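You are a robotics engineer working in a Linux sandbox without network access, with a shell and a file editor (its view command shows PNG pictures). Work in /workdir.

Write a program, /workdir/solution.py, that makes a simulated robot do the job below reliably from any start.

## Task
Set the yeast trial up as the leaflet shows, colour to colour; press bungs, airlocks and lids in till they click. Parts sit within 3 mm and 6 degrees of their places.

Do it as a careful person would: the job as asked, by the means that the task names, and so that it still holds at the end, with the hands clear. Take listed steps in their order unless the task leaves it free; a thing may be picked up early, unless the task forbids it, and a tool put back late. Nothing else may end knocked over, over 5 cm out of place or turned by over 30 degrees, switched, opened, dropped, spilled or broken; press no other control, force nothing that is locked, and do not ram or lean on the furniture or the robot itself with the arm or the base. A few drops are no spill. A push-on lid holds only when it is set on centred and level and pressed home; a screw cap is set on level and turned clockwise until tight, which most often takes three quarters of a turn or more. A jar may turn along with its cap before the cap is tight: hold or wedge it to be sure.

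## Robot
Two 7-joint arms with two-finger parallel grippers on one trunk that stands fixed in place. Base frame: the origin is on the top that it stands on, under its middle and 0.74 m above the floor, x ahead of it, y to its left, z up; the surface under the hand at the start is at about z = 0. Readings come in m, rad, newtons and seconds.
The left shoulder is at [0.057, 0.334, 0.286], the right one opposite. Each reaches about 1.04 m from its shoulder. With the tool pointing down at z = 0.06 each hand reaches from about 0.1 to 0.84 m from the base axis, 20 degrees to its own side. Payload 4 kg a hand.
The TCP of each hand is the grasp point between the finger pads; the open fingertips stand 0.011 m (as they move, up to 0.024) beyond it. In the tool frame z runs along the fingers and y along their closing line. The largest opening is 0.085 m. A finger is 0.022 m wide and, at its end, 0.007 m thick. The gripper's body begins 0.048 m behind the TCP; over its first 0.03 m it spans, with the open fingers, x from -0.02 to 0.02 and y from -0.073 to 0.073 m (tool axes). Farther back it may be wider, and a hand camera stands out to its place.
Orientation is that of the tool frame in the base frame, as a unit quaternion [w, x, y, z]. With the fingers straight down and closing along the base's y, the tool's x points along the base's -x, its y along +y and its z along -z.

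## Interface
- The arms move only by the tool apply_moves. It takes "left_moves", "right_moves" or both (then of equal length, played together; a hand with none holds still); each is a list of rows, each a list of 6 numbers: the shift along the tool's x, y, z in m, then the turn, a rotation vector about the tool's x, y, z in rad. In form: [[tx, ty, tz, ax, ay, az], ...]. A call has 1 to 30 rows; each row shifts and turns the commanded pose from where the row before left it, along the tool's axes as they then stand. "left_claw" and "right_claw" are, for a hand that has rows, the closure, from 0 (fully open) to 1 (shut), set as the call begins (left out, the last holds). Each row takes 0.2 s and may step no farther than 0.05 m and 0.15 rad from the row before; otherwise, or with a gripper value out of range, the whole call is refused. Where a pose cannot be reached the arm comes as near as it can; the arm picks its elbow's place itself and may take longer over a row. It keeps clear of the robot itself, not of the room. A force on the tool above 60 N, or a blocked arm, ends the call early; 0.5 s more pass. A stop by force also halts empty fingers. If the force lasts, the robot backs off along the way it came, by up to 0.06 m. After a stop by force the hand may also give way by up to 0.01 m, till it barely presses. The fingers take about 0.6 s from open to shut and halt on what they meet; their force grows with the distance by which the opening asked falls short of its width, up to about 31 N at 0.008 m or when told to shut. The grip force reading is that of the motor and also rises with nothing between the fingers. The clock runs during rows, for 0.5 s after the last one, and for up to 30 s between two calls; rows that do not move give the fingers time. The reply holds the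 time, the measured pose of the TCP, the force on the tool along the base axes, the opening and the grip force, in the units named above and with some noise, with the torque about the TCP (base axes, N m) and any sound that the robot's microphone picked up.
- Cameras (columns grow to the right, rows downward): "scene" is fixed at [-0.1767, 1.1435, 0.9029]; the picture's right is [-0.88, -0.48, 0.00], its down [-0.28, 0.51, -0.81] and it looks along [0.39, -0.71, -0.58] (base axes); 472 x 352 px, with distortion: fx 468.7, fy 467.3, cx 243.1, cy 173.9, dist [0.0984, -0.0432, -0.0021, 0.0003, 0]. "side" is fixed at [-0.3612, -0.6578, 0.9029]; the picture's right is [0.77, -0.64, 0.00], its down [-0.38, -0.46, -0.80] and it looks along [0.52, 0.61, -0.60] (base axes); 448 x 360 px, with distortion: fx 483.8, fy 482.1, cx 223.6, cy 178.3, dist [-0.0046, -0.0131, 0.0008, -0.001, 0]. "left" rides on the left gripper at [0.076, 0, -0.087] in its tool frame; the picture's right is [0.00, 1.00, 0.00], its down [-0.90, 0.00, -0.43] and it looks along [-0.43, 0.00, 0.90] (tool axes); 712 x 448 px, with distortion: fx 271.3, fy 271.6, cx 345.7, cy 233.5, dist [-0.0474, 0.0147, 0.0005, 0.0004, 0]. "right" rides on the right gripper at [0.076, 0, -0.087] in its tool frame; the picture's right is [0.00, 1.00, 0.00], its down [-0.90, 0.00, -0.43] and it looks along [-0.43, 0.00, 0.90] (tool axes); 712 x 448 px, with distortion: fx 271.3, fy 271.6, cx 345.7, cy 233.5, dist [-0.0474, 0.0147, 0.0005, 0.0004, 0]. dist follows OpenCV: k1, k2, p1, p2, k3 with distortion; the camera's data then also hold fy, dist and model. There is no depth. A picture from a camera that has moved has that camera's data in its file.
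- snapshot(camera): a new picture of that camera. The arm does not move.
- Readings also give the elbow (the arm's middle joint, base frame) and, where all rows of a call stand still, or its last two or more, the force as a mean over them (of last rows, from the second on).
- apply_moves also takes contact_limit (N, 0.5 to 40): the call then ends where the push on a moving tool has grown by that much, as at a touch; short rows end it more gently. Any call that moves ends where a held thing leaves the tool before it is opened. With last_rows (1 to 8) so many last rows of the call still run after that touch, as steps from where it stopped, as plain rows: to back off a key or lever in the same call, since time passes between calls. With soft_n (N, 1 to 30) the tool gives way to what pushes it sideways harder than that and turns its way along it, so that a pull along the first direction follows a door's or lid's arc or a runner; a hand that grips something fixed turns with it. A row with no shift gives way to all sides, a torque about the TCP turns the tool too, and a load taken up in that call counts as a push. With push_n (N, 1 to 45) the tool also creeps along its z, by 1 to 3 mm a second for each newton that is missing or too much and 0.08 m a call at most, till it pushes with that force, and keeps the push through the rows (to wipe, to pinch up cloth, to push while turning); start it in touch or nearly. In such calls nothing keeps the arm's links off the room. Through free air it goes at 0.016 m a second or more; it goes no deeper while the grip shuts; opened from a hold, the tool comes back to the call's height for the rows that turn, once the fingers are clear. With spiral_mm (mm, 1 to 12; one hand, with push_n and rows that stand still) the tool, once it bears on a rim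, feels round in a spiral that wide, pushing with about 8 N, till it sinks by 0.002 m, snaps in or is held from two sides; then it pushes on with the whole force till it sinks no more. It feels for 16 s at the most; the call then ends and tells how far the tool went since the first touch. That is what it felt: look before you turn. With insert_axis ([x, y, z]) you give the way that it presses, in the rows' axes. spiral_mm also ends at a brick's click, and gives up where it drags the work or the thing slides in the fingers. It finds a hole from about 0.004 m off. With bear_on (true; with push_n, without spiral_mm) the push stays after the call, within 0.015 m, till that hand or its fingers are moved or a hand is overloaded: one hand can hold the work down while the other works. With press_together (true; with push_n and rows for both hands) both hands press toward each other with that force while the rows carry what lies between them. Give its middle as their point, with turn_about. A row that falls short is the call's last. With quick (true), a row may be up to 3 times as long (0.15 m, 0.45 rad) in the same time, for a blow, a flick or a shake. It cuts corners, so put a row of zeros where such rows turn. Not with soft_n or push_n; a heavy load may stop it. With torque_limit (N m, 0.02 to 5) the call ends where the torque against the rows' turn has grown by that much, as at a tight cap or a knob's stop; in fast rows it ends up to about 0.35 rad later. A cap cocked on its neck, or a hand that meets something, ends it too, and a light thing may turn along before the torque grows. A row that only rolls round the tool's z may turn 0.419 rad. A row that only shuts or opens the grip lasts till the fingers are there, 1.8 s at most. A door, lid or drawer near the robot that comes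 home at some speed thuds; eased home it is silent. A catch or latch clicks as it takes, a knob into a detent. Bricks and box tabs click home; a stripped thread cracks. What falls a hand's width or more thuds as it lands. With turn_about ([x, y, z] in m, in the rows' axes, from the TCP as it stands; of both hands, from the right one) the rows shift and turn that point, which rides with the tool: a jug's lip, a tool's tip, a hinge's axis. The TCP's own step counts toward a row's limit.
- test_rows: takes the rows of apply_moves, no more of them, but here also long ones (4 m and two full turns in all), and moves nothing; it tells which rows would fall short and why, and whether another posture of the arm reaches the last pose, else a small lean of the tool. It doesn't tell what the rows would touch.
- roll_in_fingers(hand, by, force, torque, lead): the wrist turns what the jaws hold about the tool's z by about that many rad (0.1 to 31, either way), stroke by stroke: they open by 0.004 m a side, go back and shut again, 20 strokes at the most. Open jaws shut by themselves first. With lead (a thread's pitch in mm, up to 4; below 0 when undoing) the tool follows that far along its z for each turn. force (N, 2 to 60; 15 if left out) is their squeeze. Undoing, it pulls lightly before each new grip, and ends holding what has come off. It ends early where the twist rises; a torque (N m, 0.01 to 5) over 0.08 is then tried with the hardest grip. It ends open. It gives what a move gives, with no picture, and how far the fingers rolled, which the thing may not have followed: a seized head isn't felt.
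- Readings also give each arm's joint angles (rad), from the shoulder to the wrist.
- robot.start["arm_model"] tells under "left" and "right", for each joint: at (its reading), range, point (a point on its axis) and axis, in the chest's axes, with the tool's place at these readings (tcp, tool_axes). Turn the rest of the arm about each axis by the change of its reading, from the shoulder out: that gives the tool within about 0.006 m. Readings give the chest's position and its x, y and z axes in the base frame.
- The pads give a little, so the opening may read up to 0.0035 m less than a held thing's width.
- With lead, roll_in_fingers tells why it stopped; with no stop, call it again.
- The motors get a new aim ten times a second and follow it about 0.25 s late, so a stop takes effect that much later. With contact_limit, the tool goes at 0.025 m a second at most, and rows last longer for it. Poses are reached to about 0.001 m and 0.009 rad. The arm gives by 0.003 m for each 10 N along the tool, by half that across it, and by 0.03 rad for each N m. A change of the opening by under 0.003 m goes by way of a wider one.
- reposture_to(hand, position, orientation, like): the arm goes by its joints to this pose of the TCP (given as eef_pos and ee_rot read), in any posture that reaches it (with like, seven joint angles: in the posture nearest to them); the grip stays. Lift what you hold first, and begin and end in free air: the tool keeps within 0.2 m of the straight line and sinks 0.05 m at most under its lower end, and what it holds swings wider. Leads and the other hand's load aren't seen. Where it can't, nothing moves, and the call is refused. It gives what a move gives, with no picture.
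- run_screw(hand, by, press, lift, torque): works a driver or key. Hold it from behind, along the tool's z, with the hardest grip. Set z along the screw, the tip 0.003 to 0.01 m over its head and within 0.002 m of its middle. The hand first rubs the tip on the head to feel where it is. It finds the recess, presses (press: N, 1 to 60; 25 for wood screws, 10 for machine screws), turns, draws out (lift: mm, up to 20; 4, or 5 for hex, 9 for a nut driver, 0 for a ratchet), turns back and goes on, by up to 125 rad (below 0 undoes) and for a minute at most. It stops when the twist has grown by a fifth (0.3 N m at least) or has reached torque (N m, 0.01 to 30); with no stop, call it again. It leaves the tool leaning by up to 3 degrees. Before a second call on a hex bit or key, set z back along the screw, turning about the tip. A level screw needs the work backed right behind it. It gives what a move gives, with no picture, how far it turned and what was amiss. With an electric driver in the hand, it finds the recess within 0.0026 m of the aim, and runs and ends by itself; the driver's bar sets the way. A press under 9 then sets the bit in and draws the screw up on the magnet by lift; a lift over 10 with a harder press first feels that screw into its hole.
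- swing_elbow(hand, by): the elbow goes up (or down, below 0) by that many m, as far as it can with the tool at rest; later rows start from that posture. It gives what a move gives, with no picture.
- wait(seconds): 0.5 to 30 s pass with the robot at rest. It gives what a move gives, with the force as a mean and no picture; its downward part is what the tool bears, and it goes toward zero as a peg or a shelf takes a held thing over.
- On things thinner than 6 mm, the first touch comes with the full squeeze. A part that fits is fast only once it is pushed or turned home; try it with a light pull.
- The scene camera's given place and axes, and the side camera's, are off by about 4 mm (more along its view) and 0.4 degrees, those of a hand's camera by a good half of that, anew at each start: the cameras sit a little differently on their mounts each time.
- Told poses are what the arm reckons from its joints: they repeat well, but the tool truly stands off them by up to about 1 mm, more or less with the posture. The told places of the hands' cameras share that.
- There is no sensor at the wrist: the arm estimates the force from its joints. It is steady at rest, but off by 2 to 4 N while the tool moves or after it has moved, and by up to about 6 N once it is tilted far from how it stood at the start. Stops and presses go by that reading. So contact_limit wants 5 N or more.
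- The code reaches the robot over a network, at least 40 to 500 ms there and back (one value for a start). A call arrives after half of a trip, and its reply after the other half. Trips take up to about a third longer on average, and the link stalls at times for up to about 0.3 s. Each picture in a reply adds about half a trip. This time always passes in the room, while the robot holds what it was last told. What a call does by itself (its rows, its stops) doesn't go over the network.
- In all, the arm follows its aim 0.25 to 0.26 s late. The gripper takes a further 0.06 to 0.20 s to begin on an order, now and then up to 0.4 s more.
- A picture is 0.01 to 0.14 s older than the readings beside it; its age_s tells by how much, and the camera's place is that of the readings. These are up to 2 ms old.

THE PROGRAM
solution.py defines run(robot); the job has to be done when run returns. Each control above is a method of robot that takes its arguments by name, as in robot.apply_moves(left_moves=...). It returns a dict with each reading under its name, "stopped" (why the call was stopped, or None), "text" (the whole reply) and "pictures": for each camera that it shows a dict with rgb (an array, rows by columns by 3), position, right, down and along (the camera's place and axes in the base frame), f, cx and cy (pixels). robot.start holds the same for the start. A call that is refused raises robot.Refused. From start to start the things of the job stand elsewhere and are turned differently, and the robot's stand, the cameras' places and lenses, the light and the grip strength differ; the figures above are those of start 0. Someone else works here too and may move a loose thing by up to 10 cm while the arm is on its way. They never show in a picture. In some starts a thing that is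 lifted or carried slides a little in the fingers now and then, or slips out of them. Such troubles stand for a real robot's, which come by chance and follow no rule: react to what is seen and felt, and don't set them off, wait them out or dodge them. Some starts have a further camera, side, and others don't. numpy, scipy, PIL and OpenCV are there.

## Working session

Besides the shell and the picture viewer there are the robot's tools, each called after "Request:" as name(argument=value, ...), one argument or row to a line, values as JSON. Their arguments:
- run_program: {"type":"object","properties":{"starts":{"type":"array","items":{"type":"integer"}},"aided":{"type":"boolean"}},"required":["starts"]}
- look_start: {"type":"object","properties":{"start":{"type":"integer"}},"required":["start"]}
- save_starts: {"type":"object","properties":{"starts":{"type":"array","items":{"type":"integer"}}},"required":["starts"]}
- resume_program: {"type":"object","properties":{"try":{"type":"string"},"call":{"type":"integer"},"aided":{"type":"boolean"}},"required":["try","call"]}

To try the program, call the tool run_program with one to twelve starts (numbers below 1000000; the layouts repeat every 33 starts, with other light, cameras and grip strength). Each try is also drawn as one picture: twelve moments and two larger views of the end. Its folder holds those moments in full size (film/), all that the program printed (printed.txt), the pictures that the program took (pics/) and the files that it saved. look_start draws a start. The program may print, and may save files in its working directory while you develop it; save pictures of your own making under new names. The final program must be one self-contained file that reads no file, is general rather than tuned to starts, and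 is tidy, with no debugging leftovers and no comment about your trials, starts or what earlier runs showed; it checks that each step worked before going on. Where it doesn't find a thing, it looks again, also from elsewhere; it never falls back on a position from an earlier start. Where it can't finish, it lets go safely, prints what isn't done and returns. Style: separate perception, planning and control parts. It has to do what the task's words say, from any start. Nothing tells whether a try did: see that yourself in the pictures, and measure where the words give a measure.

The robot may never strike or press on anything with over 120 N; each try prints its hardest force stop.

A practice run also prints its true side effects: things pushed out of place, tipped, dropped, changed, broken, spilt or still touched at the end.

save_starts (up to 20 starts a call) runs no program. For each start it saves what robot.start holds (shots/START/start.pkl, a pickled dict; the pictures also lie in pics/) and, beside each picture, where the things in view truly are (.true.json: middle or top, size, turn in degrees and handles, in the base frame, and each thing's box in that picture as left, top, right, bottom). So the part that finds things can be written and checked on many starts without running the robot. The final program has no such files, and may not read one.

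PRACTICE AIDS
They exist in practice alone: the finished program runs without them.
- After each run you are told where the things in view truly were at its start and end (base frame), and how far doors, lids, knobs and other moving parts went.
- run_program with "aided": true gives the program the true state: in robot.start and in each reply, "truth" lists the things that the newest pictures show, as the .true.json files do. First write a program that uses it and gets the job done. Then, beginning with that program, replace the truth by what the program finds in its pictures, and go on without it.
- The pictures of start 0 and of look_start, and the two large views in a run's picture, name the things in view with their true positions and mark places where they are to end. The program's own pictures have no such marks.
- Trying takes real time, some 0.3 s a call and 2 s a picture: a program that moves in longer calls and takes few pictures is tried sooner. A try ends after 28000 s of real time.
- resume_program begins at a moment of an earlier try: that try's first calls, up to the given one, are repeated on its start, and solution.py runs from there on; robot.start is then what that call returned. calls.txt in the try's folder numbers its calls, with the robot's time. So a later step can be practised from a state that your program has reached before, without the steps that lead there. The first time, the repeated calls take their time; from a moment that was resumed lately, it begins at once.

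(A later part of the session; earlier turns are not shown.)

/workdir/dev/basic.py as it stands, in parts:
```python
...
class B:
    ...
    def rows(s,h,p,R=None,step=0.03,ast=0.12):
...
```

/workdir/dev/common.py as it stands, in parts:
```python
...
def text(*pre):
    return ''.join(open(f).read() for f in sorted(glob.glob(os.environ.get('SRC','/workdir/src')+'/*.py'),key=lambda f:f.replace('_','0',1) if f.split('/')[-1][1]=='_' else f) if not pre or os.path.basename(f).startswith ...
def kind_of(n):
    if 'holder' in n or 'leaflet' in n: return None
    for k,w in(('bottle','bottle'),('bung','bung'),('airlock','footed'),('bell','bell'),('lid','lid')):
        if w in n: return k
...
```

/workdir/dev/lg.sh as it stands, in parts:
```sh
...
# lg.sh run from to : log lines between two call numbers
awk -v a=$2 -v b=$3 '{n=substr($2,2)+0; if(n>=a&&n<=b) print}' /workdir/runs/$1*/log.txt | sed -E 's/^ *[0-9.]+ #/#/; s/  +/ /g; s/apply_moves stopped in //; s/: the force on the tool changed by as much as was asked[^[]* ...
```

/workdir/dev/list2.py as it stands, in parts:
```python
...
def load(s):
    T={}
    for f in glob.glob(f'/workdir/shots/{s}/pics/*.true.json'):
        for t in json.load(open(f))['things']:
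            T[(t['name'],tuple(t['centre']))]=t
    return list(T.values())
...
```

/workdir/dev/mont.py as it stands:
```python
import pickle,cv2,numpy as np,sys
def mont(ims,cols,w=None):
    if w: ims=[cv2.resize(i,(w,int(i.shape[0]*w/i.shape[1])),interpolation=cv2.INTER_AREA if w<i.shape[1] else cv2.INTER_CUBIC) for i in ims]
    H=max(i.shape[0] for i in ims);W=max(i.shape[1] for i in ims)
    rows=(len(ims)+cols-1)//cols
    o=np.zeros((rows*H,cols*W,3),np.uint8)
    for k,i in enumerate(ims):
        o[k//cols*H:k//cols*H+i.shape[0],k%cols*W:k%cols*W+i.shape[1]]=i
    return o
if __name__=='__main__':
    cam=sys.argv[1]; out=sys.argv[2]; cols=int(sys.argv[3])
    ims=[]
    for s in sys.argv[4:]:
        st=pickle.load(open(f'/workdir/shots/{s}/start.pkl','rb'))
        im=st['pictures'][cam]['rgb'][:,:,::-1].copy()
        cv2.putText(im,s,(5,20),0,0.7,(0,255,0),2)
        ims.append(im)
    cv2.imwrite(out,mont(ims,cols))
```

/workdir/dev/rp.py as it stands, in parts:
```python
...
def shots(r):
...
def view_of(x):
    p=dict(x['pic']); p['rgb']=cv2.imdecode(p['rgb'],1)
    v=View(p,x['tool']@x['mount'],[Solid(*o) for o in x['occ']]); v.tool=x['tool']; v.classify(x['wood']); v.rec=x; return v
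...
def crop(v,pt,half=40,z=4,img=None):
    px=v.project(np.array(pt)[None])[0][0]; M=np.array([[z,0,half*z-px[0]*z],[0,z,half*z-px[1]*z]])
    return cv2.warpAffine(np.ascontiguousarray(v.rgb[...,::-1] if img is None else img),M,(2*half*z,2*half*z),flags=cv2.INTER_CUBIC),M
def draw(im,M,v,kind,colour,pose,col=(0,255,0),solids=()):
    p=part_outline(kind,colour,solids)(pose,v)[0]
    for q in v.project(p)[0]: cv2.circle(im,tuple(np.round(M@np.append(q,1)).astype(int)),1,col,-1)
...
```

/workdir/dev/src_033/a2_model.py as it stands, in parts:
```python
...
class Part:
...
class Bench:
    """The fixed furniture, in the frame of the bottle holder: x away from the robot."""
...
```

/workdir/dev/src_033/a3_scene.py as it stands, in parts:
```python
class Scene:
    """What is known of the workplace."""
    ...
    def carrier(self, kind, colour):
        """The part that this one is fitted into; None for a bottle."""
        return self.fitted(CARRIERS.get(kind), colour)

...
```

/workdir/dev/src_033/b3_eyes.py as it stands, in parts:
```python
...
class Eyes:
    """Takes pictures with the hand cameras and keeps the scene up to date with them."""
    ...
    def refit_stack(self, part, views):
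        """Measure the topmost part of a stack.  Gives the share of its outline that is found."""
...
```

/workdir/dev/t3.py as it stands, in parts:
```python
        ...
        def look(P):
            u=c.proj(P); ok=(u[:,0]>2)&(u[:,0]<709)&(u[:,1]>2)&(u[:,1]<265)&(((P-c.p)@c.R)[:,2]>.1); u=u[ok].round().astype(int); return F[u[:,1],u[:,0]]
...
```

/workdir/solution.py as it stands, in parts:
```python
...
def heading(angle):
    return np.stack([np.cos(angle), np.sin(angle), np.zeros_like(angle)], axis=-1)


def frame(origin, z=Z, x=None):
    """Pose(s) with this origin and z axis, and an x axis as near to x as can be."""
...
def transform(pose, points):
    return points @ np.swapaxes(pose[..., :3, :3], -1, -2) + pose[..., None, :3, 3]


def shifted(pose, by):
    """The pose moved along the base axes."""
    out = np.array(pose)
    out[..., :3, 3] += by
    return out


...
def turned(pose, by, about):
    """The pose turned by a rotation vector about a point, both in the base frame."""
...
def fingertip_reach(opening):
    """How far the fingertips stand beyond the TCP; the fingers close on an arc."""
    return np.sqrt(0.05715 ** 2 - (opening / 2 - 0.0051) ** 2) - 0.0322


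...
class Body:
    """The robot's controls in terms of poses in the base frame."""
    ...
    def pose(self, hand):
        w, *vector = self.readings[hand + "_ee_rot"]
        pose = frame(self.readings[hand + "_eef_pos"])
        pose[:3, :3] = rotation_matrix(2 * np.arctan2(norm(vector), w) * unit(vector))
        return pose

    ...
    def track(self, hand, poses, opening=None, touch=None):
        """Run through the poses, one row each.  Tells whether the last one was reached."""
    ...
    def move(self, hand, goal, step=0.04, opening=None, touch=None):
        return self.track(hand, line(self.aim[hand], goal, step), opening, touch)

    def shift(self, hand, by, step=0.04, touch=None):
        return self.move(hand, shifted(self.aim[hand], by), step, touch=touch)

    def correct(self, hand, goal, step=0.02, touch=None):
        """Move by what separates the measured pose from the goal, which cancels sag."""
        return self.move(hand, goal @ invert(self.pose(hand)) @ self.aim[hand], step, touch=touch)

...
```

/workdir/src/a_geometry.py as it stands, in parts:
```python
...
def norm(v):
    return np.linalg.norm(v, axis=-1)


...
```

Request:
run_program(
  starts=[213,135],
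  aided=true,
)

```text
start 213: the program ran to its end; ended at 407 s after 431 calls; force stops 0; side effects: none; picture: runs/043_start213/film.png
truly, at the start (base frame, m): red-labelled trial bottle middle [0.294, 0.28, 0.08], turned 175.0 degrees; airlock bell middle [0.48, 0.068, 0.03], turned -175.0 degrees; yellow-labelled trial bottle middle [0.482, 0.438, 0.08], turned 64.0 degrees; airlock bell middle [0.207, -0.38, 0.03], turned 82.0 degrees; blue-labelled trial bottle middle [0.224, 0.076, 0.08], turned -42.0 degrees; airlock bell middle [0.177, -0.164, 0.03], turned 175.0 degrees; red bung middle [0.263, 0.355, 0.027], turned -18.0 degrees; red-footed airlock middle [0.307, -0.083, 0.028], turned -10.0 degrees; red airlock lid middle [0.512, -0.256, 0.015], turned 134.0 degrees; yellow bung middle [0.35, 0.438, 0.027], turned -135.0 degrees; yellow-footed airlock middle [0.499, -0.114, 0.028], turned 136.0 degrees; yellow airlock lid middle [0.581, -0.316, 0.007], turned 115.0 degrees; blue bung middle [0.529, 0.307, 0.015], turned 78.0 degrees; blue-footed airlock middle [0.383, -0.317, 0.028], turned 148.0 degrees; blue airlock lid middle [0.323, -0.247, 0.019], turned 124.0 degrees; bottle holder middle [0.4, 0.03, 0.031], turned -90.0 degrees
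truly, at the end (base frame, m): red-labelled trial bottle middle [0.294, 0.28, 0.08], turned 175.0 degrees; airlock bell middle [0.48, 0.067, 0.03], turned -168.0 degrees; yellow-labelled trial bottle middle [0.482, 0.438, 0.08], turned 64.0 degrees; airlock bell middle [0.207, -0.38, 0.03], turned 82.0 degrees; blue-labelled trial bottle middle [0.224, 0.076, 0.08], turned -42.0 degrees; airlock bell middle [0.177, -0.164, 0.03], turned 175.0 degrees; red bung middle [0.263, 0.355, 0.027], turned -18.0 degrees; red-footed airlock middle [0.31, -0.083, 0.028], turned -10.0 degrees; red airlock lid middle [0.512, -0.256, 0.015], turned 134.0 degrees; yellow bung middle [0.35, 0.438, 0.027], turned -135.0 degrees; yellow-footed airlock middle [0.57, -0.167, 0.016], turned 119.0 degrees; yellow airlock lid middle [0.581, -0.316, 0.007], turned 115.0 degrees; blue bung middle [0.529, 0.307, 0.015], turned 78.0 degrees; blue-footed airlock middle [0.385, -0.318, 0.028], turned 148.0 degrees; blue airlock lid middle [0.323, -0.247, 0.019], turned 124.0 degrees; pink straining cloth middle [0.051, -0.679, 0.013], its own corners [[0.134, -0.798, 0.001], [0.15, -0.579, 0.002], [-0.019, -0.553, 0.002], [-0.024, -0.787, 0.001]], 37% lying open

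start 135: the program ran to its end; ended at 464 s after 432 calls; force stops 0; side effects: none; picture: runs/043_start135/film.png
truly, at the start (base frame, m): red-labelled trial bottle middle [0.241, -0.018, 0.08], turned 160.0 degrees; airlock bell middle [0.138, -0.053, 0.03], turned -19.0 degrees; yellow-labelled trial bottle middle [0.549, 0.378, 0.028], turned -91.0 degrees; airlock bell middle [0.266, -0.384, 0.03], turned 93.0 degrees; blue-labelled trial bottle middle [0.157, 0.07, 0.08], turned 121.0 degrees; airlock bell middle [0.4, -0.467, 0.018], turned -90.0 degrees; red bung middle [0.375, 0.445, 0.015], turned 75.0 degrees; red-footed airlock middle [0.3, -0.458, 0.044], turned -58.0 degrees; red airlock lid middle [0.341, -0.379, 0.019], turned -42.0 degrees; yellow bung middle [0.489, 0.302, 0.015], turned 74.0 degrees; yellow-footed airlock middle [0.191, -0.248, 0.028], turned 66.0 degrees; yellow airlock lid middle [0.117, -0.152, 0.015], turned -164.0 degrees; blue bung middle [0.354, 0.35, 0.027], turned -61.0 degrees; blue-footed airlock middle [0.194, -0.163, 0.028], turned 45.0 degrees; blue airlock lid middle [0.151, -0.447, 0.019], turned 123.0 degrees; yeast trial leaflet middle [0.583, -0.032, 0.233], turned -91.0 degrees
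truly, at the end (base frame, m): red-labelled trial bottle middle [0.241, -0.018, 0.08], turned 160.0 degrees; airlock bell middle [0.14, -0.054, 0.03], turned -27.0 degrees; yellow-labelled trial bottle middle [0.549, 0.378, 0.028], turned -91.0 degrees; airlock bell middle [0.266, -0.384, 0.03], turned 93.0 degrees; blue-labelled trial bottle middle [0.157, 0.07, 0.08], turned 121.0 degrees; airlock bell middle [0.4, -0.467, 0.018], turned -90.0 degrees; red bung middle [0.375, 0.445, 0.015], turned 75.0 degrees; red-footed airlock middle [0.3, -0.458, 0.044], turned -58.0 degrees; red airlock lid middle [0.341, -0.379, 0.019], turned -42.0 degrees; yellow bung middle [0.489, 0.302, 0.015], turned 74.0 degrees; yellow-footed airlock middle [0.192, -0.246, 0.028], turned 66.0 degrees; yellow airlock lid middle [0.117, -0.152, 0.015], turned -163.0 degrees; blue bung middle [0.354, 0.35, 0.027], turned -61.0 degrees; blue-footed airlock middle [0.196, -0.161, 0.028], turned 45.0 degrees; blue airlock lid middle [0.151, -0.447, 0.019], turned 123.0 degrees; pink straining cloth middle [0.001, -0.729, 0.013], its own corners [[0.084, -0.848, 0.001], [0.099, -0.629, 0.002], [-0.07, -0.603, 0.002], [-0.075, -0.837, 0.001]], 37% lying open
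```

```bash
cd /workdir; cp dev/solution_033.py solution.py; cat > dev/t92.py <<'E'
import numpy as np,sys,glob
for d in sorted(glob.glob(f'/workdir/runs/{sys.argv[1]}*')):
  L=[l.split() for l in open(d+'/exp.txt')]; print(d)
  for phi in ('15','0'):
    for m in sorted({l[2] for l in L}):
      A=np.array([[float(v) for v in l[3:]] for l in L if l[1]==phi and l[2]==m])
      if len(A): print(phi,m,len(A),'f',A[:,9].mean().round(),'w',A[:,6].mean().round(1),'held',int((A[:,10]>3).sum()),'dy',A[:,1].round().astype(int).tolist(),'dx',A[:,0].round().astype(int).tolist())
E
python dev/t92.py 043 | sed 's/, /,/g'
```

```text
/workdir/runs/043_start135
15 F 10 f 41.0 w 19.7 held 0 dy [0,-1,0,0,0,0,0,0,0,0] dx [0,-1,0,0,-1,0,0,0,0,0]
15 L 10 f 15.0 w 19.7 held 0 dy [0,1,0,0,0,0,0,0,0,0] dx [0,-1,-1,0,0,0,1,0,0,0]
15 S 10 f 41.0 w 19.7 held 0 dy [0,-1,0,0,0,0,0,0,0,0] dx [-1,0,-1,0,0,0,1,0,0,0]
0 F 10 f 41.0 w 19.7 held 0 dy [0,0,0,0,0,0,0,0,0,0] dx [0,0,0,0,-1,0,0,0,0,1]
0 L 10 f 13.0 w 19.7 held 0 dy [0,0,0,0,0,1,-1,-1,0,0] dx [0,0,0,0,0,0,0,0,0,1]
0 S 10 f 41.0 w 19.7 held 0 dy [0,-1,0,0,0,0,-1,0,0,0] dx [0,0,-1,0,0,0,0,0,0,0]
/workdir/runs/043_start213
15 F 10 f 28.0 w 19.2 held 0 dy [0,1,0,0,0,0,0,0,0,0] dx [0,0,0,0,0,0,0,0,0,0]
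15 L 10 f 10.0 w 19.2 held 0 dy [0,0,0,0,0,0,0,0,-1,0] dx [0,0,0,0,0,0,0,0,0,0]
15 S 10 f 28.0 w 19.2 held 0 dy [-1,0,0,0,0,0,0,0,0,0] dx [0,0,0,-1,0,0,0,0,0,0]
0 F 10 f 28.0 w 19.6 held 0 dy [0,0,0,0,0,0,0,0,0,1] dx [0,0,0,0,0,1,0,0,0,0]
0 L 10 f 11.0 w 19.6 held 0 dy [0,0,0,0,0,0,0,-1,0,0] dx [0,0,0,0,0,0,0,0,0,0]
0 S 10 f 28.0 w 19.6 held 0 dy [0,-4,0,0,-1,0,0,0,-1,0] dx [0,0,0,-1,1,0,0,0,0,0]
```

```bash
cd /workdir; sed -n 1,60p src/c1_kinematics.py; cat src/a3_scene.py; grep -n "def align" -A42 src/b1_pictures.py; grep -n "def part_outline" -A45 src/b*.py | cut -d- -f3-
```

```text
# =============================================================================
# Planning
# =============================================================================


def finger_spheres(opening):
    """Spheres (x, y, z, radius) in the tool frame that stand for the fingers and their links."""
    side, tip = opening / 2, fingertip_reach(opening)
    rows = [(x, side + y, tip, 0) for x in (-0.011, -0.004, 0.004, 0.011) for y in (0, 0.007)]
    rows += [(x, side + y, tip - back, 0) for x in (-0.011, 0.011) for y in (0, 0.012) for back in (0.007, 0.02)]
    rows += [(x, side + 0.007, tip - back, 0.007) for x in (-0.005, 0.005) for back in (0.012, 0.024, 0.036)]
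    joint = np.array([0, side + 0.018, tip - 0.053, 0.013])
    knuckle = np.array([0, *(np.interp(opening, (0, 0.048, 0.085), values) for values in
                             ((0.048, 0.054, 0.055), (-0.064, -0.076, -0.087))), 0.014])
    links = np.linspace(joint, knuckle, 3)
    rows += [*links, *(link + (x, 0.005, 0, -0.005) for link in links for x in (-0.008, 0.008))]
    rows += [(x, side + 0.002, tip - 0.052, 0.01) for x in (-0.01, 0.01)]
    return np.vstack([rows, np.array(rows) * [1, -1, 1, 1]])


HAND_SPHERES = np.array([
    (0, -0.022, -0.08, 0.022), (0, 0, -0.08, 0.022), (0, 0.022, -0.08, 0.022),                  # palm
    (0, 0, -0.115, 0.042), (0, 0, -0.15, 0.046), (0, 0, -0.19, 0.05), (0, 0, -0.23, 0.05),      # wrist
    (0.082, 0, -0.1, 0.026), (0.05, 0, -0.118, 0.022), (-0.037, 0, -0.1, 0.026),                # camera
    (0.05, -0.022, -0.175, 0.036), (0.05, 0.022, -0.175, 0.036)])


class Arm:
    """Kinematics of one arm.  The methods work on whole batches of postures."""

    LINK_RADIUS = 0.06

    def __init__(self, start, hand):
        model = start["arm_model"][hand]
        chest = np.array(start["chest axes"], float)
        origin = np.array(start["chest position"])
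        self.zero = np.array(model["at"])
        self.low, self.high = np.array(model["range"]).T
        self.points = np.array(model["point"]) @ chest + origin
        self.axes = unit(np.array(model["axis"]) @ chest)
        tool_axes = np.array(model["tool_axes"]) @ chest
        self.tool = frame(np.array(model["tcp"]) @ chest + origin, tool_axes[2], tool_axes[0])
        self.skews = np.array([np.cross(np.eye(3), axis) for axis in self.axes])
        self.foot = self.points[0] * [1, 1, 0]
        self.rest = np.array([0, 0.35, 0, 1.5, 0, 1.3, 0])

    def forward(self, q):
        """Tool poses, and a point on each joint's axis with that axis."""
        change = np.atleast_2d(q) - self.zero
        sin, cos = np.sin(change)[..., None, None], np.cos(change)[..., None, None]
        turns = np.eye(3) + sin * self.skews + (1 - cos) * (self.skews @ self.skews)
        pose = np.tile(np.eye(4), (len(change), 1, 1))
        points, axes = np.empty((2, len(change), 7, 3))
        for i in range(7):
            points[:, i] = pose[:, :3, :3] @ self.points[i] + pose[:, :3, 3]
            axes[:, i] = pose[:, :3, :3] @ self.axes[i]
            pose[:, :3, :3] = pose[:, :3, :3] @ turns[:, i]
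            pose[:, :3, 3] = points[:, i] - pose[:, :3, :3] @ self.points[i]
        return pose @ self.tool, points, axes

class Scene:
    """What is known of the workplace."""

    # Until the bench is found: a layer of parts, and a leaflet and shelves all along the wall.
    UNSEEN = [Solid.box(np.eye(4), (0.08, -1, -0.1), (1, 1, 0.16)),
              Solid.box(np.eye(4), (0.46, -1.5, 0.65), (1, 0.1, 1.5)),
              Solid.box(frame([0.44, 0, 0.1], [0.193, 0, 0.265], X), (0, -1, 0), (0.3, 1, 0.35)),
              Solid.box(np.eye(4), (0.66, -1.5, 0), (1, 1.5, 1.5))]

    def __init__(self):
        self.bench = None
        self.order = COLOURS    # of the holes, from the left
        self.parts = []
        self.doubted = []       # parts that may not be where they were seen, till they are found again
        self.ghosts = []        # solids to be kept clear of that are no known part

    def solids(self, but=()):
        if self.bench is None:
            return list(self.UNSEEN)
        parts = [part for part in self.parts + self.doubted if part not in but]
        return self.bench.solids() + self.ghosts + [solid for part in parts for solid in part.solids()]

    def doubt(self, parts):
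        self.doubted += [part for part in self.parts if part in parts]
        self.parts = [part for part in self.parts if part not in parts]

    def loose(self, kind=None):
        return [part for part in self.parts if not part.placed and kind in (None, part.kind)]

    def missing(self, kind):
        """The colours of the parts of this kind whose place isn't known; bells have none."""
        known = [part.colour for part in self.parts if part.kind == kind]
        return [None] * (3 - len(known)) if kind == "bell" else [colour for colour in COLOURS if colour not in known]

    def fitted(self, kind, colour):
        return next((part for part in self.parts if (part.kind, part.placed) == (kind, colour)), None)

    def carrier(self, kind, colour):
        """The part that this one is fitted into; None for a bottle."""
        return self.fitted(CARRIERS.get(kind), colour)

    def mouth(self, kind, colour):
        """The middle of the opening that takes this part."""
        if kind == "bottle":
            return self.bench.hole(self.order.index(colour))[:3, 3] + SHAPES[kind].depth * Z
        return self.carrier(kind, colour).top

    def seat(self, kind, colour):
        """Where this part is when the hand lets go of it."""
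        return frame(self.mouth(kind, colour) - SHAPES[kind].depth * Z)

    def stack(self, point):
        """The fitted parts under a point."""
        return [part for part in self.parts if part.placed and norm((part.middle - point)[:2]) < 0.03]

    def finished_stacks(self):
        """The room that the trial takes up once it is complete."""
        return [solid for index in range(3) for shape in SHAPES.values()
                for solid in shape.solids(shifted(self.bench.hole(index), shape.seat * Z))]


134:def align(pose, outline, views, about, spread, reaches=(8, 3), expected=None):
135-    """Move a pose till its outline lies on the edges in the views.
136-
137-    outline(pose, view) gives the visible points, their outward directions and channels.
138-    spread is how far the expected pose is trusted: a 6 x 6 covariance of its shift and its
139-    turn about a point of the body.  Gives the pose and the share of its outline that is found.
140-    """
141-    expected = pose if expected is None else expected
142-    prior = np.linalg.inv(spread)
143-    support = 0.0
144-    for reach in reaches:
145-        pivot = transform(pose, about[None])[0]
146-        found = []
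147-        for view in views:
148-            points, outward, channels = outline(pose, view)
149-            if len(points) > 3:
150-                offsets, weights, pixel = view.edges_near(points, outward, channels, reach)
151-                rates = np.hstack([outward, np.cross(points - pivot, outward)]) / pixel[:, None]
152-                found.append((offsets, weights, rates))
153-        if not found:
154-            return pose, 0.0
155-        offsets, weights, rates = (np.concatenate(column) for column in zip(*found))
156-        back = np.append(transform(expected, about[None])[0] - pivot,
157-                         rotation_vector(expected[:3, :3] @ pose[:3, :3].T))
158-        change = np.zeros(6)
159-        for blur in np.geomspace(0.6 * reach, 0.2 * reach, 8):
160-            near = weights * np.exp(-0.5 * ((offsets - (rates @ change)[:, None]) / blur) ** 2)
161-            total = near.sum(axis=1)
162-            trust = total / (total + 0.25)
163-            targets = dot(near, offsets) / (total + 1e-9)
164-            weighted = rates.T * trust / (0.5 + blur) ** 2
165-            change = np.linalg.solve(weighted @ rates + prior, weighted @ targets + prior @ back)
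166-        pose = shifted(turned(pose, change[3:], pivot), change[:3])
167-        support = trust.mean() / 0.8
168-    return pose, support
169-
170-
171-def covariance(shift, turn, axes=np.eye(3)):
172-    """Spread of a pose from the standard deviations along, and about, these axes."""
173-    out = np.zeros((6, 6))
174-    out[:3, :3] = axes * np.square(shift) @ axes.T
175-    out[3:, 3:] = axes * np.square(turn) @ axes.T
176-    return out
src/b2_finding.py:1:def part_outline(kind, colour, solids=()):
    """The outline function of a part: its silhouette, creases and changes of surface."""
    shape = SHAPES[kind]
    heights, radii, normals = shape.heights, shape.radii, shape.normals
    tint = COLOURS.index(colour) if colour else PALE
    own_channels = np.array([{"tint": tint, "label": tint, "hole": ANY}.get(surface, PALE)
                             for surface in shape.surfaces])
    counts = np.maximum(12, (2 * np.pi * radii / 0.0025).astype(int))
    ring = np.repeat(np.arange(1, len(radii) - 1), counts[1:-1])
    ring_angles = np.concatenate([np.arange(count) * 2 * np.pi / count for count in counts[1:-1]])
    bend = normals[ring - 1, 0] * normals[ring, 1] - normals[ring - 1, 1] * normals[ring, 0]
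    counts = np.ceil(np.diff(heights) / 0.0025).astype(int)
    face = np.repeat(np.arange(len(counts)), counts)
    share = np.concatenate([(np.arange(count) + 0.5) / max(count, 1) for count in counts])

    def outline(pose, view):
        local = frame(pose[:3, 3], pose[:3, 2], view.eye - pose[:3, 3] + 1e-6)
        eye = transform(invert(local), view.eye[None])[0]
        channels = own_channels
        if kind == "bell" and abs(pose[2, 2]) > 0.7:    # its wall then takes on the colour of the wood
            channels = np.where(normals[:, 0] > 0.5, ANY, PALE)

        # Rings, where a face toward the camera meets one away from it, or an unlike one.
        radial = heading(ring_angles)
        on_rings = radii[ring, None] * radial + heights[ring, None] * Z
        below, above = (normals[k, :1] * radial + normals[k, 1:] * Z for k in (ring - 1, ring))
        sight = unit(eye - on_rings)
        lower, upper = dot(below, sight), dot(above, sight)
        rim = (lower * upper < 0) & (bend > 0.05)
        both = np.minimum(lower, upper) > 0.1
        seam = both & (channels[ring - 1] != channels[ring])
        crease = both & ~seam & (bend > 0.6)
        upper_counts = np.where(rim, upper > 0, channels[ring] == tint)
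        side = np.where(rim[:, None], below + above,
                        np.cross(np.cross(Z, radial), above) * np.where(upper_counts, 1, -1)[:, None])
        across = unit(np.cross(np.cross(Z, radial), sight))
        across *= np.sign(dot(across, side))[:, None]
        kinds = np.where(crease, ANY, np.where(upper_counts, channels[ring], channels[ring - 1]))
        keep = rim | seam | crease
        found = [(on_rings[keep], across[keep], kinds[keep])]

        # Lines along the faces, where the line of sight grazes them.
        height = heights[face] + share * np.diff(heights)[face]
        radius = radii[face] + share * np.diff(radii)[face]
        cosine = (radius - normals[face, 1] / normals[face, 0] * (eye[2] - height)) / max(eye[0], 1e-6)
        keep = np.abs(cosine) < 0.98
```

```bash
cd /workdir/dev; export OPENBLAS_NUM_THREADS=1; cat > t93.py <<'E'
from rp import *
import re
D=[]
for d in sorted(sum((glob.glob(f'/workdir/runs/{a}*') for a in sys.argv[1:]),[])):
    if not os.path.exists(d+'/shots.pkl'): continue
    L=open(d+'/log.txt').read().splitlines(); R=shots(d.split('/')[-1]); N={x['n']:x for x in R}
    for l in L:
        if ' stack --bell 1' not in l: continue
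        x=N.get(int(l.split()[1][1:]))
        if x is None: continue
        top=np.array(eval(re.search(r'top (\[[^]]*\])',l).group(1)))/1000
        T={kind_of(t['name']):t for t in x['truth'] or [] if norm(top[:2]-t['centre'][:2])<.02 and t['centre'][2]<.245}
        if 'airlock' in T and 'bell' in T and T['bell']['tilt']<8: D.append((d.split('/')[-1],x,top,(np.array(T['bell']['centre'])-T['airlock']['centre'])[:2]*1000))
pickle.dump(D,open('bellviews.pkl','wb')); print(len(D))
E
python t93.py 027 029 032 038 040; cat > t94.py <<'E'
from rp import *
D=pickle.load(open('bellviews.pkl','rb')); rows=[]; ims=[]
for name,x,top,true in D:
    v=view_of(x); sc=Scene(); sc.bench=Bench(x['bench']); sc.parts=[Part(*p) for p in x['parts']]; e=Eyes(None,None,sc)
    bell=min((p for p in sc.parts if p.kind=='bell' and p.placed),key=lambda p:norm(p.top-top)); air=sc.carrier('bell',bell.placed); a0=air.top.copy()
    sa=e.refit_stack(air,[v]); sb=e.refit_stack(bell,[v])
    rows.append([*true,*((bell.top-air.top)[:2]*1000),*((bell.top-a0)[:2]*1000),sa,sb,*((v.eye-top)*1000)])
    if norm(true)>2.1 or norm(rows[-1][2:4]-true)>1.3 or len(rows)%25==0:
        im,M=crop(v,top,40,3); im2=im.copy(); draw(im2,M,v,'bell',None,bell.pose); draw(im2,M,v,'airlock',air.colour,air.pose,(0,0,255)); cv2.putText(im,f'{name[:3]}_{name[9:]} {true.round()}',(2,12),0,.45,(0,0,0),1); cv2.putText(im2,f'{np.round(rows[-1][2:4],1)}',(2,12),0,.45,(0,0,0),1); ims.append(np.vstack([im,im2]))
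A=np.array(rows); np.set_printoptions(precision=2,suppress=True,linewidth=200)
for k in (2,4): E=A[:,k:k+2]-A[:,:2]; print(E.mean(0),E.std(0),np.sort(norm(E))[-8:])
print(np.sort(A[:,6])[:5],np.sort(A[:,7])[:5]); print(A[(norm(A[:,:2])>2.1)|(norm(A[:,2:4])>2)])
ims=ims[:14]; ims+=[ims[0]*0]*(-len(ims)%7); cv2.imwrite('a.png',np.vstack([np.hstack(ims[i:i+7]) for i in range(0,len(ims),7)]))
E
python t94.py
```

```text
117
[-1.05 -0.15] [1.93 0.8 ] [6.32 6.55 6.7  7.1  7.1  7.2  7.41 7.58]
[-0.34 -0.16] [0.53 0.58] [1.43 1.45 1.45 1.47 1.6  1.66 1.68 1.8 ]
[0.07 0.1  0.1  0.11 0.11] [0.54 0.56 0.57 0.57 0.58]
[[  0.     1.    -6.87   2.79  -0.04   0.34   0.3    0.66 -18.57  -0.45 168.48]
 [  0.     2.    -4.98   3.51  -0.23   1.85   0.37   0.67 -18.96  -2.34 168.42]
 [  0.    -1.    -5.79  -3.35  -0.3   -1.1    0.31   0.57 -18.64   1.71 168.79]
 [  0.     1.    -6.54   2.43  -0.12   0.97   0.35   0.64 -18.46  -1.86 166.71]
 [  0.     0.    -4.83  -0.49  -0.23  -0.71   0.28   0.61 -20.86   0.96 171.74]
 [  1.     1.    -5.96   3.54   0.07   1.49   0.29   0.6  -23.22  -0.91 169.15]
 [  1.     0.    -4.22   0.12  -0.07  -0.06   0.27   0.61 -20.6    0.92 171.5 ]
 [  0.    -2.    -6.51  -2.73  -1.13  -1.51   0.3    0.58 -20.76   1.29 164.37]
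 [ -2.    -1.    -2.19  -1.08  -2.12  -1.4    0.42   0.65 -20.27   2.3  172.4 ]
 [  0.    -1.    -4.1   -3.82  -0.39  -1.71   0.32   0.65 -18.6    2.13 171.5 ]
 [ -2.    -1.    -2.13  -1.31  -2.08  -1.56   0.46   0.68 -16.57   2.33 174.45]
 [  0.     1.    -3.79   0.62  -0.14   0.19   0.27   0.63 -19.33   0.79 167.03]
 [ -1.     2.    -0.94   1.37  -0.94   1.37   0.23   0.62 -19.96  -0.86 171.12]
 [ -1.     0.    -5.96  -2.68  -0.5   -0.38   0.34   0.65 -18.25  -0.06 166.5 ]
 [ -3.     2.    -1.95   2.53  -2.54   2.91   0.38   0.56 -20.38  -3.76 171.54]
 [ -1.     2.    -1.4    1.83  -1.64   1.82   0.37   0.63 -21.31  -3.11 170.55]
 [  0.     0.    -6.77  -2.48   0.02  -0.74   0.28   0.61 -20.62   0.98 172.61]
 [  0.     0.    -7.28  -2.11  -0.41  -0.33   0.28   0.59 -20.29   1.44 172.97]
 [  0.     2.    -6.31   2.45  -0.88   1.65   0.38   0.66 -16.86  -2.97 169.85]
 [  1.    -1.    -5.5   -3.84  -0.18  -1.32   0.31   0.62 -18.95   0.02 170.36]
 [  1.     2.     0.14   1.41  -0.33   0.79   0.4    0.63 -20.68  -0.74 171.01]
 [  3.     0.     2.44  -0.15   2.98   1.2    0.47   0.63 -22.16  -3.1  169.68]]
```

View /workdir/dev/a.png

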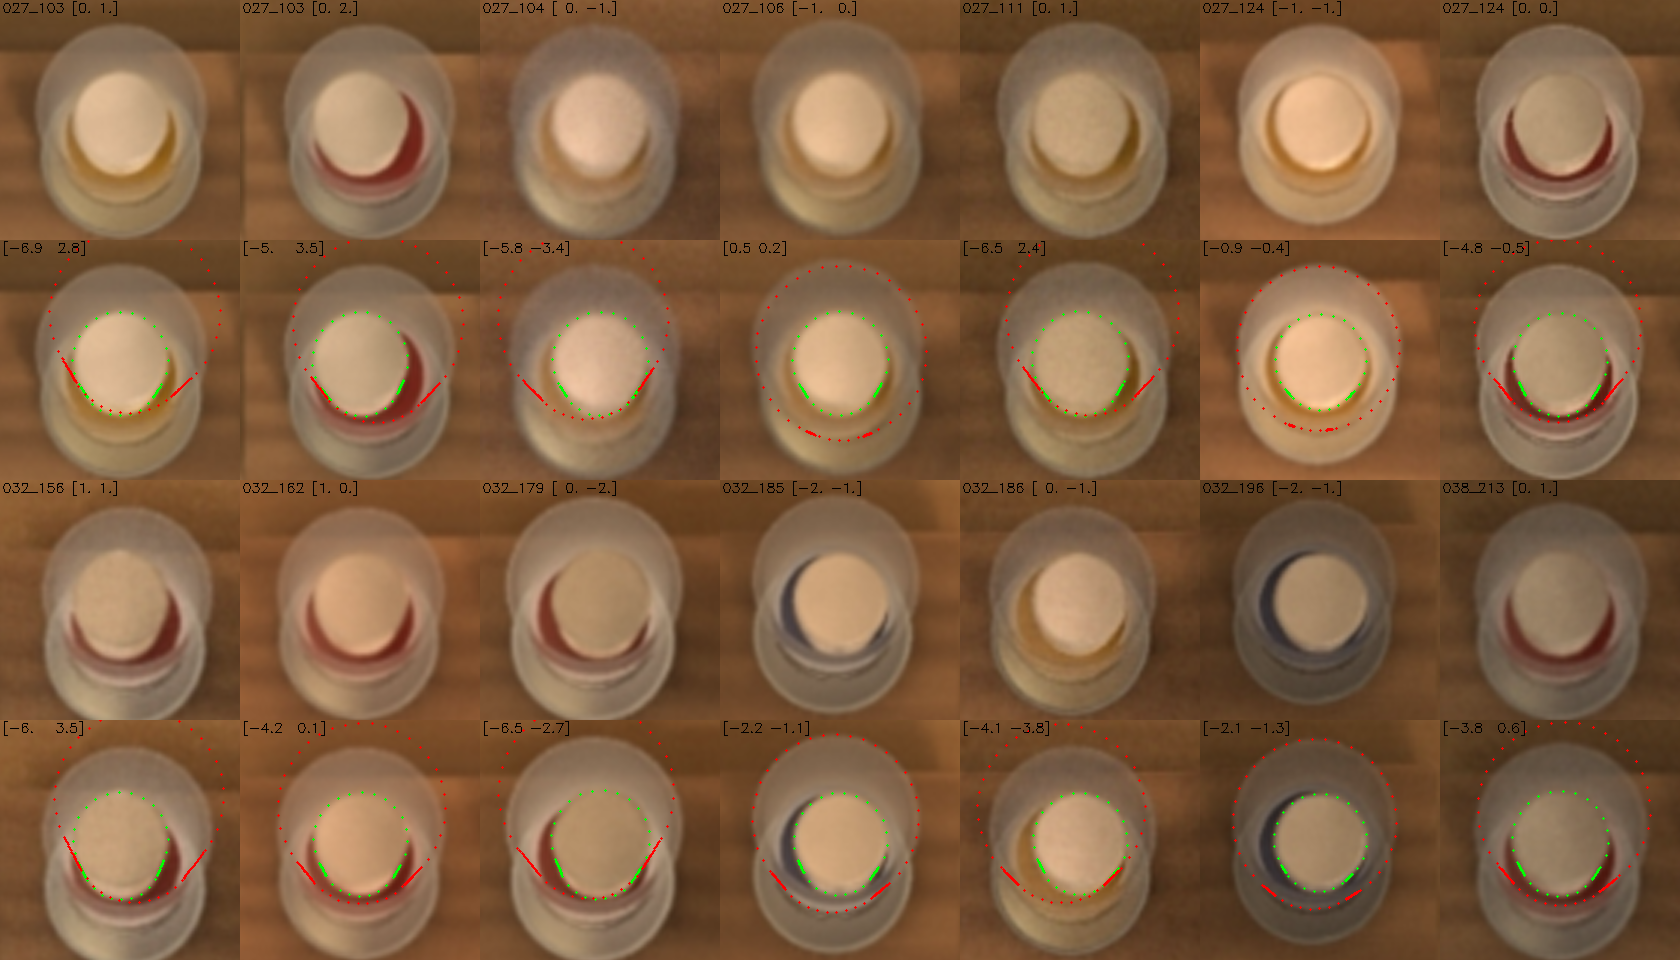

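```bash
cd /workdir/dev; cat > e35.py <<'E'
import sys,os
os.environ['OPENBLAS_NUM_THREADS']='1'
sys.path.insert(0,'/workdir/dev')
from common import text,time,pickle,kind_of
exec(compile(text(),'<src>','exec'))
def run(robot):
    b=Body(robot); h='left'; rng=np.random.default_rng(1); out=open('exp.txt','w'); look=b.pose(h); near=np.array([.349,.072,.2])
    def truth():
        T={kind_of(t['name']):t for t in robot.snapshot(camera=h)['truth'] if norm((np.array(t['centre'])-near)[:2])<.02}
        return np.array(T['bell']['centre']),np.array(T['airlock']['centre']),T['bell']['tilt'],T['airlock']['tilt']
    w=.028; tip=np.array([0,w/2+.0035,fingertip_reach(w)]); R=frame(np.zeros(3),-Z,look[:3,0]*[1,1,0])
    def tool(p,turn=0): return turned(shifted(R,p-R[:3,:3]@tip),turn*Z,p)
    B,A,*_=truth()
    for i,(twist,press) in enumerate([(0.8,.0015)]*4+[(0,.0015)]*4+[(0.8,.003)]*4+[(1.3,.002)]*4):
        off=(B-A)*[1,1,0]; want=0*off if norm(off)>.0019 else .003*heading(rng.uniform(0,6.3)); by=want-off
        top=A*[1,1,0]+.222*Z; s=top-by/2; e=top+by/2
        b.move(h,tool(s+.04*Z,-twist/2),opening=w); b.move(h,tool(s+.02*Z,-twist/2),.01); b.correct(h,tool(s+.02*Z,-twist/2))
        ok=b.shift(h,-.017*Z,.003,touch=8); f0=np.array(b.readings[h+'_wrist_force']); z0=(b.pose(h)-tool(s))[2,3]
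        b.shift(h,-(z0+press)*Z,.0015); f1=np.array(b.readings[h+'_wrist_force']); z1=(b.pose(h)-tool(s))[2,3]; P=b.aim[h]; p=transform(P,tip[None])[0]; m0=transform(b.pose(h),tip[None])[0]
        b.track(h,[shifted(turned(P,k*twist*Z,p),k*by) for k in np.linspace(0,1,11)[1:]]); f2=np.array(b.readings[h+'_wrist_force']); m1=transform(b.pose(h),tip[None])[0]
        b.track(h,[shifted(b.aim[h],z*Z) for z in (.002,.004,.008,.02,.04)]); b.move(h,look,opening=.085)
        B2,A2,tb,ta=truth(); r=lambda v:np.round(np.array(v)*1000,1).tolist()
        print(i,twist,press,ok,'off',r(off[:2]),'by',r(by[:2]),'went',r((m1-m0)[:2]),'->',r((B2-A2)[:2]),'moved',r((B2-B)[:2]),'air',r((A2-A)[:2]),tb,ta,'z',r([z0,z1]),'F',(f1-f0).round().tolist(),(f2-f0).round().tolist(),b.sounds,file=out,flush=True); B,A=B2,A2
E
cp e35.py ../solution.py
```

```text
(no output)
```

Request:
resume_program(
  try="040_start135",
  call=420,
  aided=true,
)

```text
start 135: the program ran to its end; ended at 901 s after 145 calls; force stops 0; side effects: none; picture: runs/044_start135/film.png
truly, at the start (base frame, m): red-labelled trial bottle middle [0.241, -0.018, 0.08], turned 160.0 degrees; airlock bell middle [0.138, -0.053, 0.03], turned -19.0 degrees; yellow-labelled trial bottle middle [0.549, 0.378, 0.028], turned -91.0 degrees; airlock bell middle [0.266, -0.384, 0.03], turned 93.0 degrees; blue-labelled trial bottle middle [0.157, 0.07, 0.08], turned 121.0 degrees; airlock bell middle [0.4, -0.467, 0.018], turned -90.0 degrees; red bung middle [0.375, 0.445, 0.015], turned 75.0 degrees; red-footed airlock middle [0.3, -0.458, 0.044], turned -58.0 degrees; red airlock lid middle [0.341, -0.379, 0.019], turned -42.0 degrees; yellow bung middle [0.489, 0.302, 0.015], turned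 74.0 degrees; yellow-footed airlock middle [0.191, -0.248, 0.028], turned 66.0 degrees; yellow airlock lid middle [0.117, -0.152, 0.015], turned -164.0 degrees; blue bung middle [0.354, 0.35, 0.027], turned -61.0 degrees; blue-footed airlock middle [0.194, -0.163, 0.028], turned 45.0 degrees; blue airlock lid middle [0.151, -0.447, 0.019], turned 123.0 degrees; yeast trial leaflet middle [0.583, -0.032, 0.233], turned -91.0 degrees
truly, at the end (base frame, m): red-labelled trial bottle middle [0.349, 0.072, 0.088], turned -177.0 degrees; airlock bell middle [0.351, -0.02, 0.204], turned 4.0 degrees; yellow-labelled trial bottle middle [0.35, -0.02, 0.088], turned -156.0 degrees; airlock bell middle [0.351, 0.068, 0.204], turned 102.0 degrees; blue-labelled trial bottle middle [0.35, -0.112, 0.088], turned 131.0 degrees; airlock bell middle [0.4, -0.467, 0.018], turned -90.0 degrees; red bung middle [0.349, 0.072, 0.154], turned 139.0 degrees; red-footed airlock middle [0.349, 0.072, 0.193], turned 106.0 degrees; red airlock lid middle [0.341, -0.379, 0.019], turned -43.0 degrees; yellow bung middle [0.35, -0.02, 0.154], turned 13.0 degrees; yellow-footed airlock middle [0.35, -0.02, 0.193], turned 62.0 degrees; yellow airlock lid middle [0.117, -0.152, 0.015], turned -163.0 degrees; blue bung middle [0.35, -0.112, 0.154], turned -122.0 degrees; blue-footed airlock middle [0.35, -0.112, 0.193], turned 80.0 degrees; blue airlock lid middle [0.151, -0.447, 0.019], turned 123.0 degrees; bottle holder middle [0.35, -0.02, 0.031], turned -90.0 degrees
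```

```bash
cd /workdir; cp dev/solution_033.py solution.py; sed 's/, /,/g; s/\.0\([],]\)/\1/g' runs/044*/exp.txt
```

```text
0 0.8 0.0015 True off [3,0] by [-3,0] went [-2.8,0.1] -> [3,0] moved [0,0] air [0,0] 0 0 z [3.5,-1.4] F [0,-0,-0] [1,-0,-1] []
1 0.8 0.0015 True off [3,0] by [-3,0] went [-2.7,-0.4] -> [3,0] moved [0,0] air [0,0] 0 0 z [2.8,-0.7] F [2,-0,0] [0,-0,1] []
2 0.8 0.0015 True off [3,0] by [-3,0] went [-3.3,-0.2] -> [3,0] moved [0,0] air [0,0] 0 0 z [3.4,-1.2] F [0,1,-0] [1,1,-1] []
3 0.8 0.0015 True off [3,0] by [-3,0] went [-3.3,-0.3] -> [3,0] moved [0,0] air [0,0] 0 0 z [2.9,-1] F [-0,-0,1] [-0,-1,-0] []
4 0 0.0015 True off [3,0] by [-3,0] went [-3,0] -> [3,0] moved [0,0] air [0,0] 0 0 z [3.2,-1.5] F [0,-0,2] [1,0,2] []
5 0 0.0015 True off [3,0] by [-3,0] went [-3,0.1] -> [3,0] moved [0,0] air [0,0] 0 0 z [2,-0.9] F [0,0,0] [1,-0,-0] []
6 0 0.0015 True off [3,0] by [-3,0] went [-3,0.2] -> [3,0] moved [0,0] air [0,0] 0 0 z [2.6,-1] F [1,-0,1] [0,0,0] []
7 0 0.0015 True off [3,0] by [-3,0] went [-3.1,0.1] -> [3,0] moved [0,0] air [0,0] 0 0 z [3.1,-0.8] F [1,-1,0] [-0,-1,-0] []
8 0.8 0.003 True off [3,0] by [-3,0] went [-2.1,0.2] -> [0,-1] moved [-3,-1] air [0,0] 0 0 z [3.8,-1.9] F [0,0,3] [1,0,5] []
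9 0.8 0.003 True off [0,-1] by [-3,0.8] went [-2.8,0.1] -> [-1,-3] moved [-1,-2] air [0,0] 0 0 z [3.2,-1.7] F [-0,0,2] [0,0,3] []
10 0.8 0.003 True off [-1,-3] by [1,3] went [0.7,3.1] -> [0,-3] moved [1,0] air [0,0] 0 0 z [3.6,-1.8] F [0,-0,3] [-0,-1,4] []
11 0.8 0.003 True off [0,-3] by [0,3] went [0.2,3.3] -> [0,-3] moved [0,0] air [0,0] 0 0 z [2.5,-1.9] F [0,-0,2] [0,-1,3] []
12 1.3 0.002 True off [0,-3] by [0,3] went [-0.5,2.7] -> [0,-3] moved [0,0] air [0,0] 0 0 z [2.9,-1.3] F [-1,1,0] [-1,0,0] []
13 1.3 0.002 True off [0,-3] by [0,3] went [-0.2,3.5] -> [1,-4] moved [1,-1] air [0,0] 0 0 z [3.6,-1.7] F [1,1,1] [1,1,-1] []
14 1.3 0.002 True off [1,-4] by [-1,4] went [-1.9,4.5] -> [2,-4] moved [1,0] air [0,0] 0 0 z [3.1,-1.7] F [-0,-1,0] [-1,-0,0] []
15 1.3 0.002 True off [2,-4] by [-2,4] went [-2.8,3.1] -> [2,-4] moved [0,0] air [0,0] 0 0 z [3.7,-1.6] F [2,1,-1] [0,-0,0] []
```

```bash
cd /workdir/dev; sed -i 's/enumerate(\[(0.8,.0015)\]\*4.*\]\*4):/enumerate([(0,.003)]*6+[(0,.0045)]*6+[(0.25,.0035)]*6):/' e35.py; grep -n enumerate e35.py; cp e35.py ../solution.py
```

```text
14:    for i,(twist,press) in enumerate([(0,.003)]*6+[(0,.0045)]*6+[(0.25,.0035)]*6):
```

Request:
resume_program(
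  try="040_start135",
  call=420,
  aided=true,
)

```text
start 135: the program ran to its end; ended at 923 s after 163 calls; force stops 0; side effects: none; picture: runs/045_start135/film.png
truly, at the start (base frame, m): red-labelled trial bottle middle [0.241, -0.018, 0.08], turned 160.0 degrees; airlock bell middle [0.138, -0.053, 0.03], turned -19.0 degrees; yellow-labelled trial bottle middle [0.549, 0.378, 0.028], turned -91.0 degrees; airlock bell middle [0.266, -0.384, 0.03], turned 93.0 degrees; blue-labelled trial bottle middle [0.157, 0.07, 0.08], turned 121.0 degrees; airlock bell middle [0.4, -0.467, 0.018], turned -90.0 degrees; red bung middle [0.375, 0.445, 0.015], turned 75.0 degrees; red-footed airlock middle [0.3, -0.458, 0.044], turned -58.0 degrees; red airlock lid middle [0.341, -0.379, 0.019], turned -42.0 degrees; yellow bung middle [0.489, 0.302, 0.015], turned 74.0 degrees; yellow-footed airlock middle [0.191, -0.248, 0.028], turned 66.0 degrees; yellow airlock lid middle [0.117, -0.152, 0.015], turned -164.0 degrees; blue bung middle [0.354, 0.35, 0.027], turned -61.0 degrees; blue-footed airlock middle [0.194, -0.163, 0.028], turned 45.0 degrees; blue airlock lid middle [0.151, -0.447, 0.019], turned 123.0 degrees; yeast trial leaflet middle [0.583, -0.032, 0.233], turned -91.0 degrees
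truly, at the end (base frame, m): red-labelled trial bottle middle [0.349, 0.071, 0.088], turned -176.0 degrees; airlock bell middle [0.351, -0.02, 0.204], turned 4.0 degrees; yellow-labelled trial bottle middle [0.35, -0.02, 0.088], turned -156.0 degrees; airlock bell middle [0.349, 0.07, 0.204], turned 30.0 degrees; blue-labelled trial bottle middle [0.35, -0.112, 0.088], turned 131.0 degrees; airlock bell middle [0.4, -0.467, 0.018], turned -90.0 degrees; red bung middle [0.349, 0.071, 0.154], turned 140.0 degrees; red-footed airlock middle [0.349, 0.071, 0.193], turned 107.0 degrees; red airlock lid middle [0.341, -0.379, 0.019], turned -43.0 degrees; yellow bung middle [0.35, -0.02, 0.154], turned 13.0 degrees; yellow-footed airlock middle [0.35, -0.02, 0.193], turned 62.0 degrees; yellow airlock lid middle [0.117, -0.152, 0.015], turned -163.0 degrees; blue bung middle [0.35, -0.112, 0.154], turned -122.0 degrees; blue-footed airlock middle [0.35, -0.112, 0.193], turned 80.0 degrees; blue airlock lid middle [0.151, -0.447, 0.019], turned 123.0 degrees; bottle holder middle [0.35, -0.02, 0.031], turned -90.0 degrees
```

```bash
cd /workdir; cp dev/solution_033.py solution.py; sed 's/, /,/g; s/\.0\([],]\)/\1/g' runs/045*/exp.txt
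```

```text
0 0 0.003 True off [3,0] by [-3,0] went [-1.8,-0.3] -> [3,-1] moved [0,-1] air [0,0] 0 0 z [3.5,-1.7] F [-0,-0,2] [1,0,2] []
1 0 0.003 True off [3,-1] by [-3,1] went [-2.5,0.8] -> [4,-1] moved [1,0] air [0,0] 0 0 z [3.9,-1.7] F [-0,2,2] [1,1,4] []
2 0 0.003 True off [4,-1] by [-4,1] went [-3.8,1.2] -> [0,0] moved [-4,1] air [0,0] 0 0 z [3.6,-1.7] F [0,-0,2] [0,0,2] []
3 0 0.003 True off [0,0] by [-3,-0.2] went [-1.7,-0.1] -> [1,0] moved [1,0] air [0,0] 0 0 z [3.1,-1.7] F [0,-0,4] [2,-1,4] []
4 0 0.003 True off [1,0] by [1.9,-0.9] went [1,-1.1] -> [1,-1] moved [0,-1] air [0,0] 0 0 z [3.8,-1.6] F [1,1,3] [1,1,6] []
5 0 0.003 True off [1,-1] by [0.8,3.4] went [0.9,2.6] -> [1,-2] moved [0,-1] air [0,0] 0 0 z [3.6,-1.7] F [0,0,2] [-0,-1,2] []
6 0 0.0045 True off [1,-2] by [-1,2] went [-0.4,1.5] -> [0,-1] moved [-1,1] air [0,0] 0 0 z [3.2,-1.8] F [1,1,4] [2,-0,4] []
7 0 0.0045 True off [0,-1] by [2.9,0.1] went [2.6,-0.2] -> [4,0] moved [4,1] air [0,0] 0 0 z [3,-2] F [-1,2,5] [-2,1,6] []
8 0 0.0045 True off [4,0] by [-4,0] went [-2.7,0.2] -> [2,-1] moved [-2,-1] air [0,0] 0 0 z [3.2,-2] F [-1,-0,6] [2,-0,5] []
9 0 0.0045 True off [2,-1] by [-2,1] went [-0.6,0.7] -> [-1,1] moved [-3,2] air [0,0] 0 0 z [3.8,-1.9] F [-1,2,5] [0,0,6] []
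10 0 0.0045 True off [-1,1] by [-0.2,1.8] went [-0,1.5] -> [-1,1] moved [0,0] air [0,0] 0 0 z [3.1,-2.2] F [0,0,7] [1,-0,7] []
11 0 0.0045 True off [-1,1] by [-1.7,0.4] went [-0.4,0.2] -> [-2,1] moved [-1,0] air [0,0] 0 0 z [3.6,-2] F [1,0,6] [1,1,6] []
12 0.25 0.0035 True off [-2,1] by [2,-1] went [2,-1.4] -> [-1,0] moved [1,-2] air [0,-1] 0 0 z [3.9,-1.9] F [0,-1,4] [-0,-1,4] []
13 0.25 0.0035 True off [-1,0] by [2.4,-2.6] went [2.3,-2.5] -> [1,-2] moved [2,-2] air [0,0] 0 0 z [3,-1.6] F [-1,1,4] [-2,1,2] []
14 0.25 0.0035 True off [1,-2] by [-1,2] went [-0.2,1.5] -> [1,-1] moved [0,1] air [0,0] 0 0 z [3,-1.8] F [-1,0,5] [-0,-2,3] []
15 0.25 0.0035 True off [1,-1] by [-3.5,2.6] went [-2,2.5] -> [1,-2] moved [0,-1] air [0,0] 0 0 z [3,-1.7] F [-1,1,4] [-0,-0,4] []
16 0.25 0.0035 True off [1,-2] by [-1,2] went [-0.4,1.4] -> [1,-1] moved [0,1] air [0,0] 0 0 z [2.8,-1.6] F [1,1,3] [-0,1,4] []
17 0.25 0.0035 True off [1,-1] by [-3.8,0.1] went [-3.1,0.1] -> [0,-1] moved [-1,0] air [0,0] 0 0 z [2.3,-1.6] F [-1,-1,4] [1,-1,3] []
```

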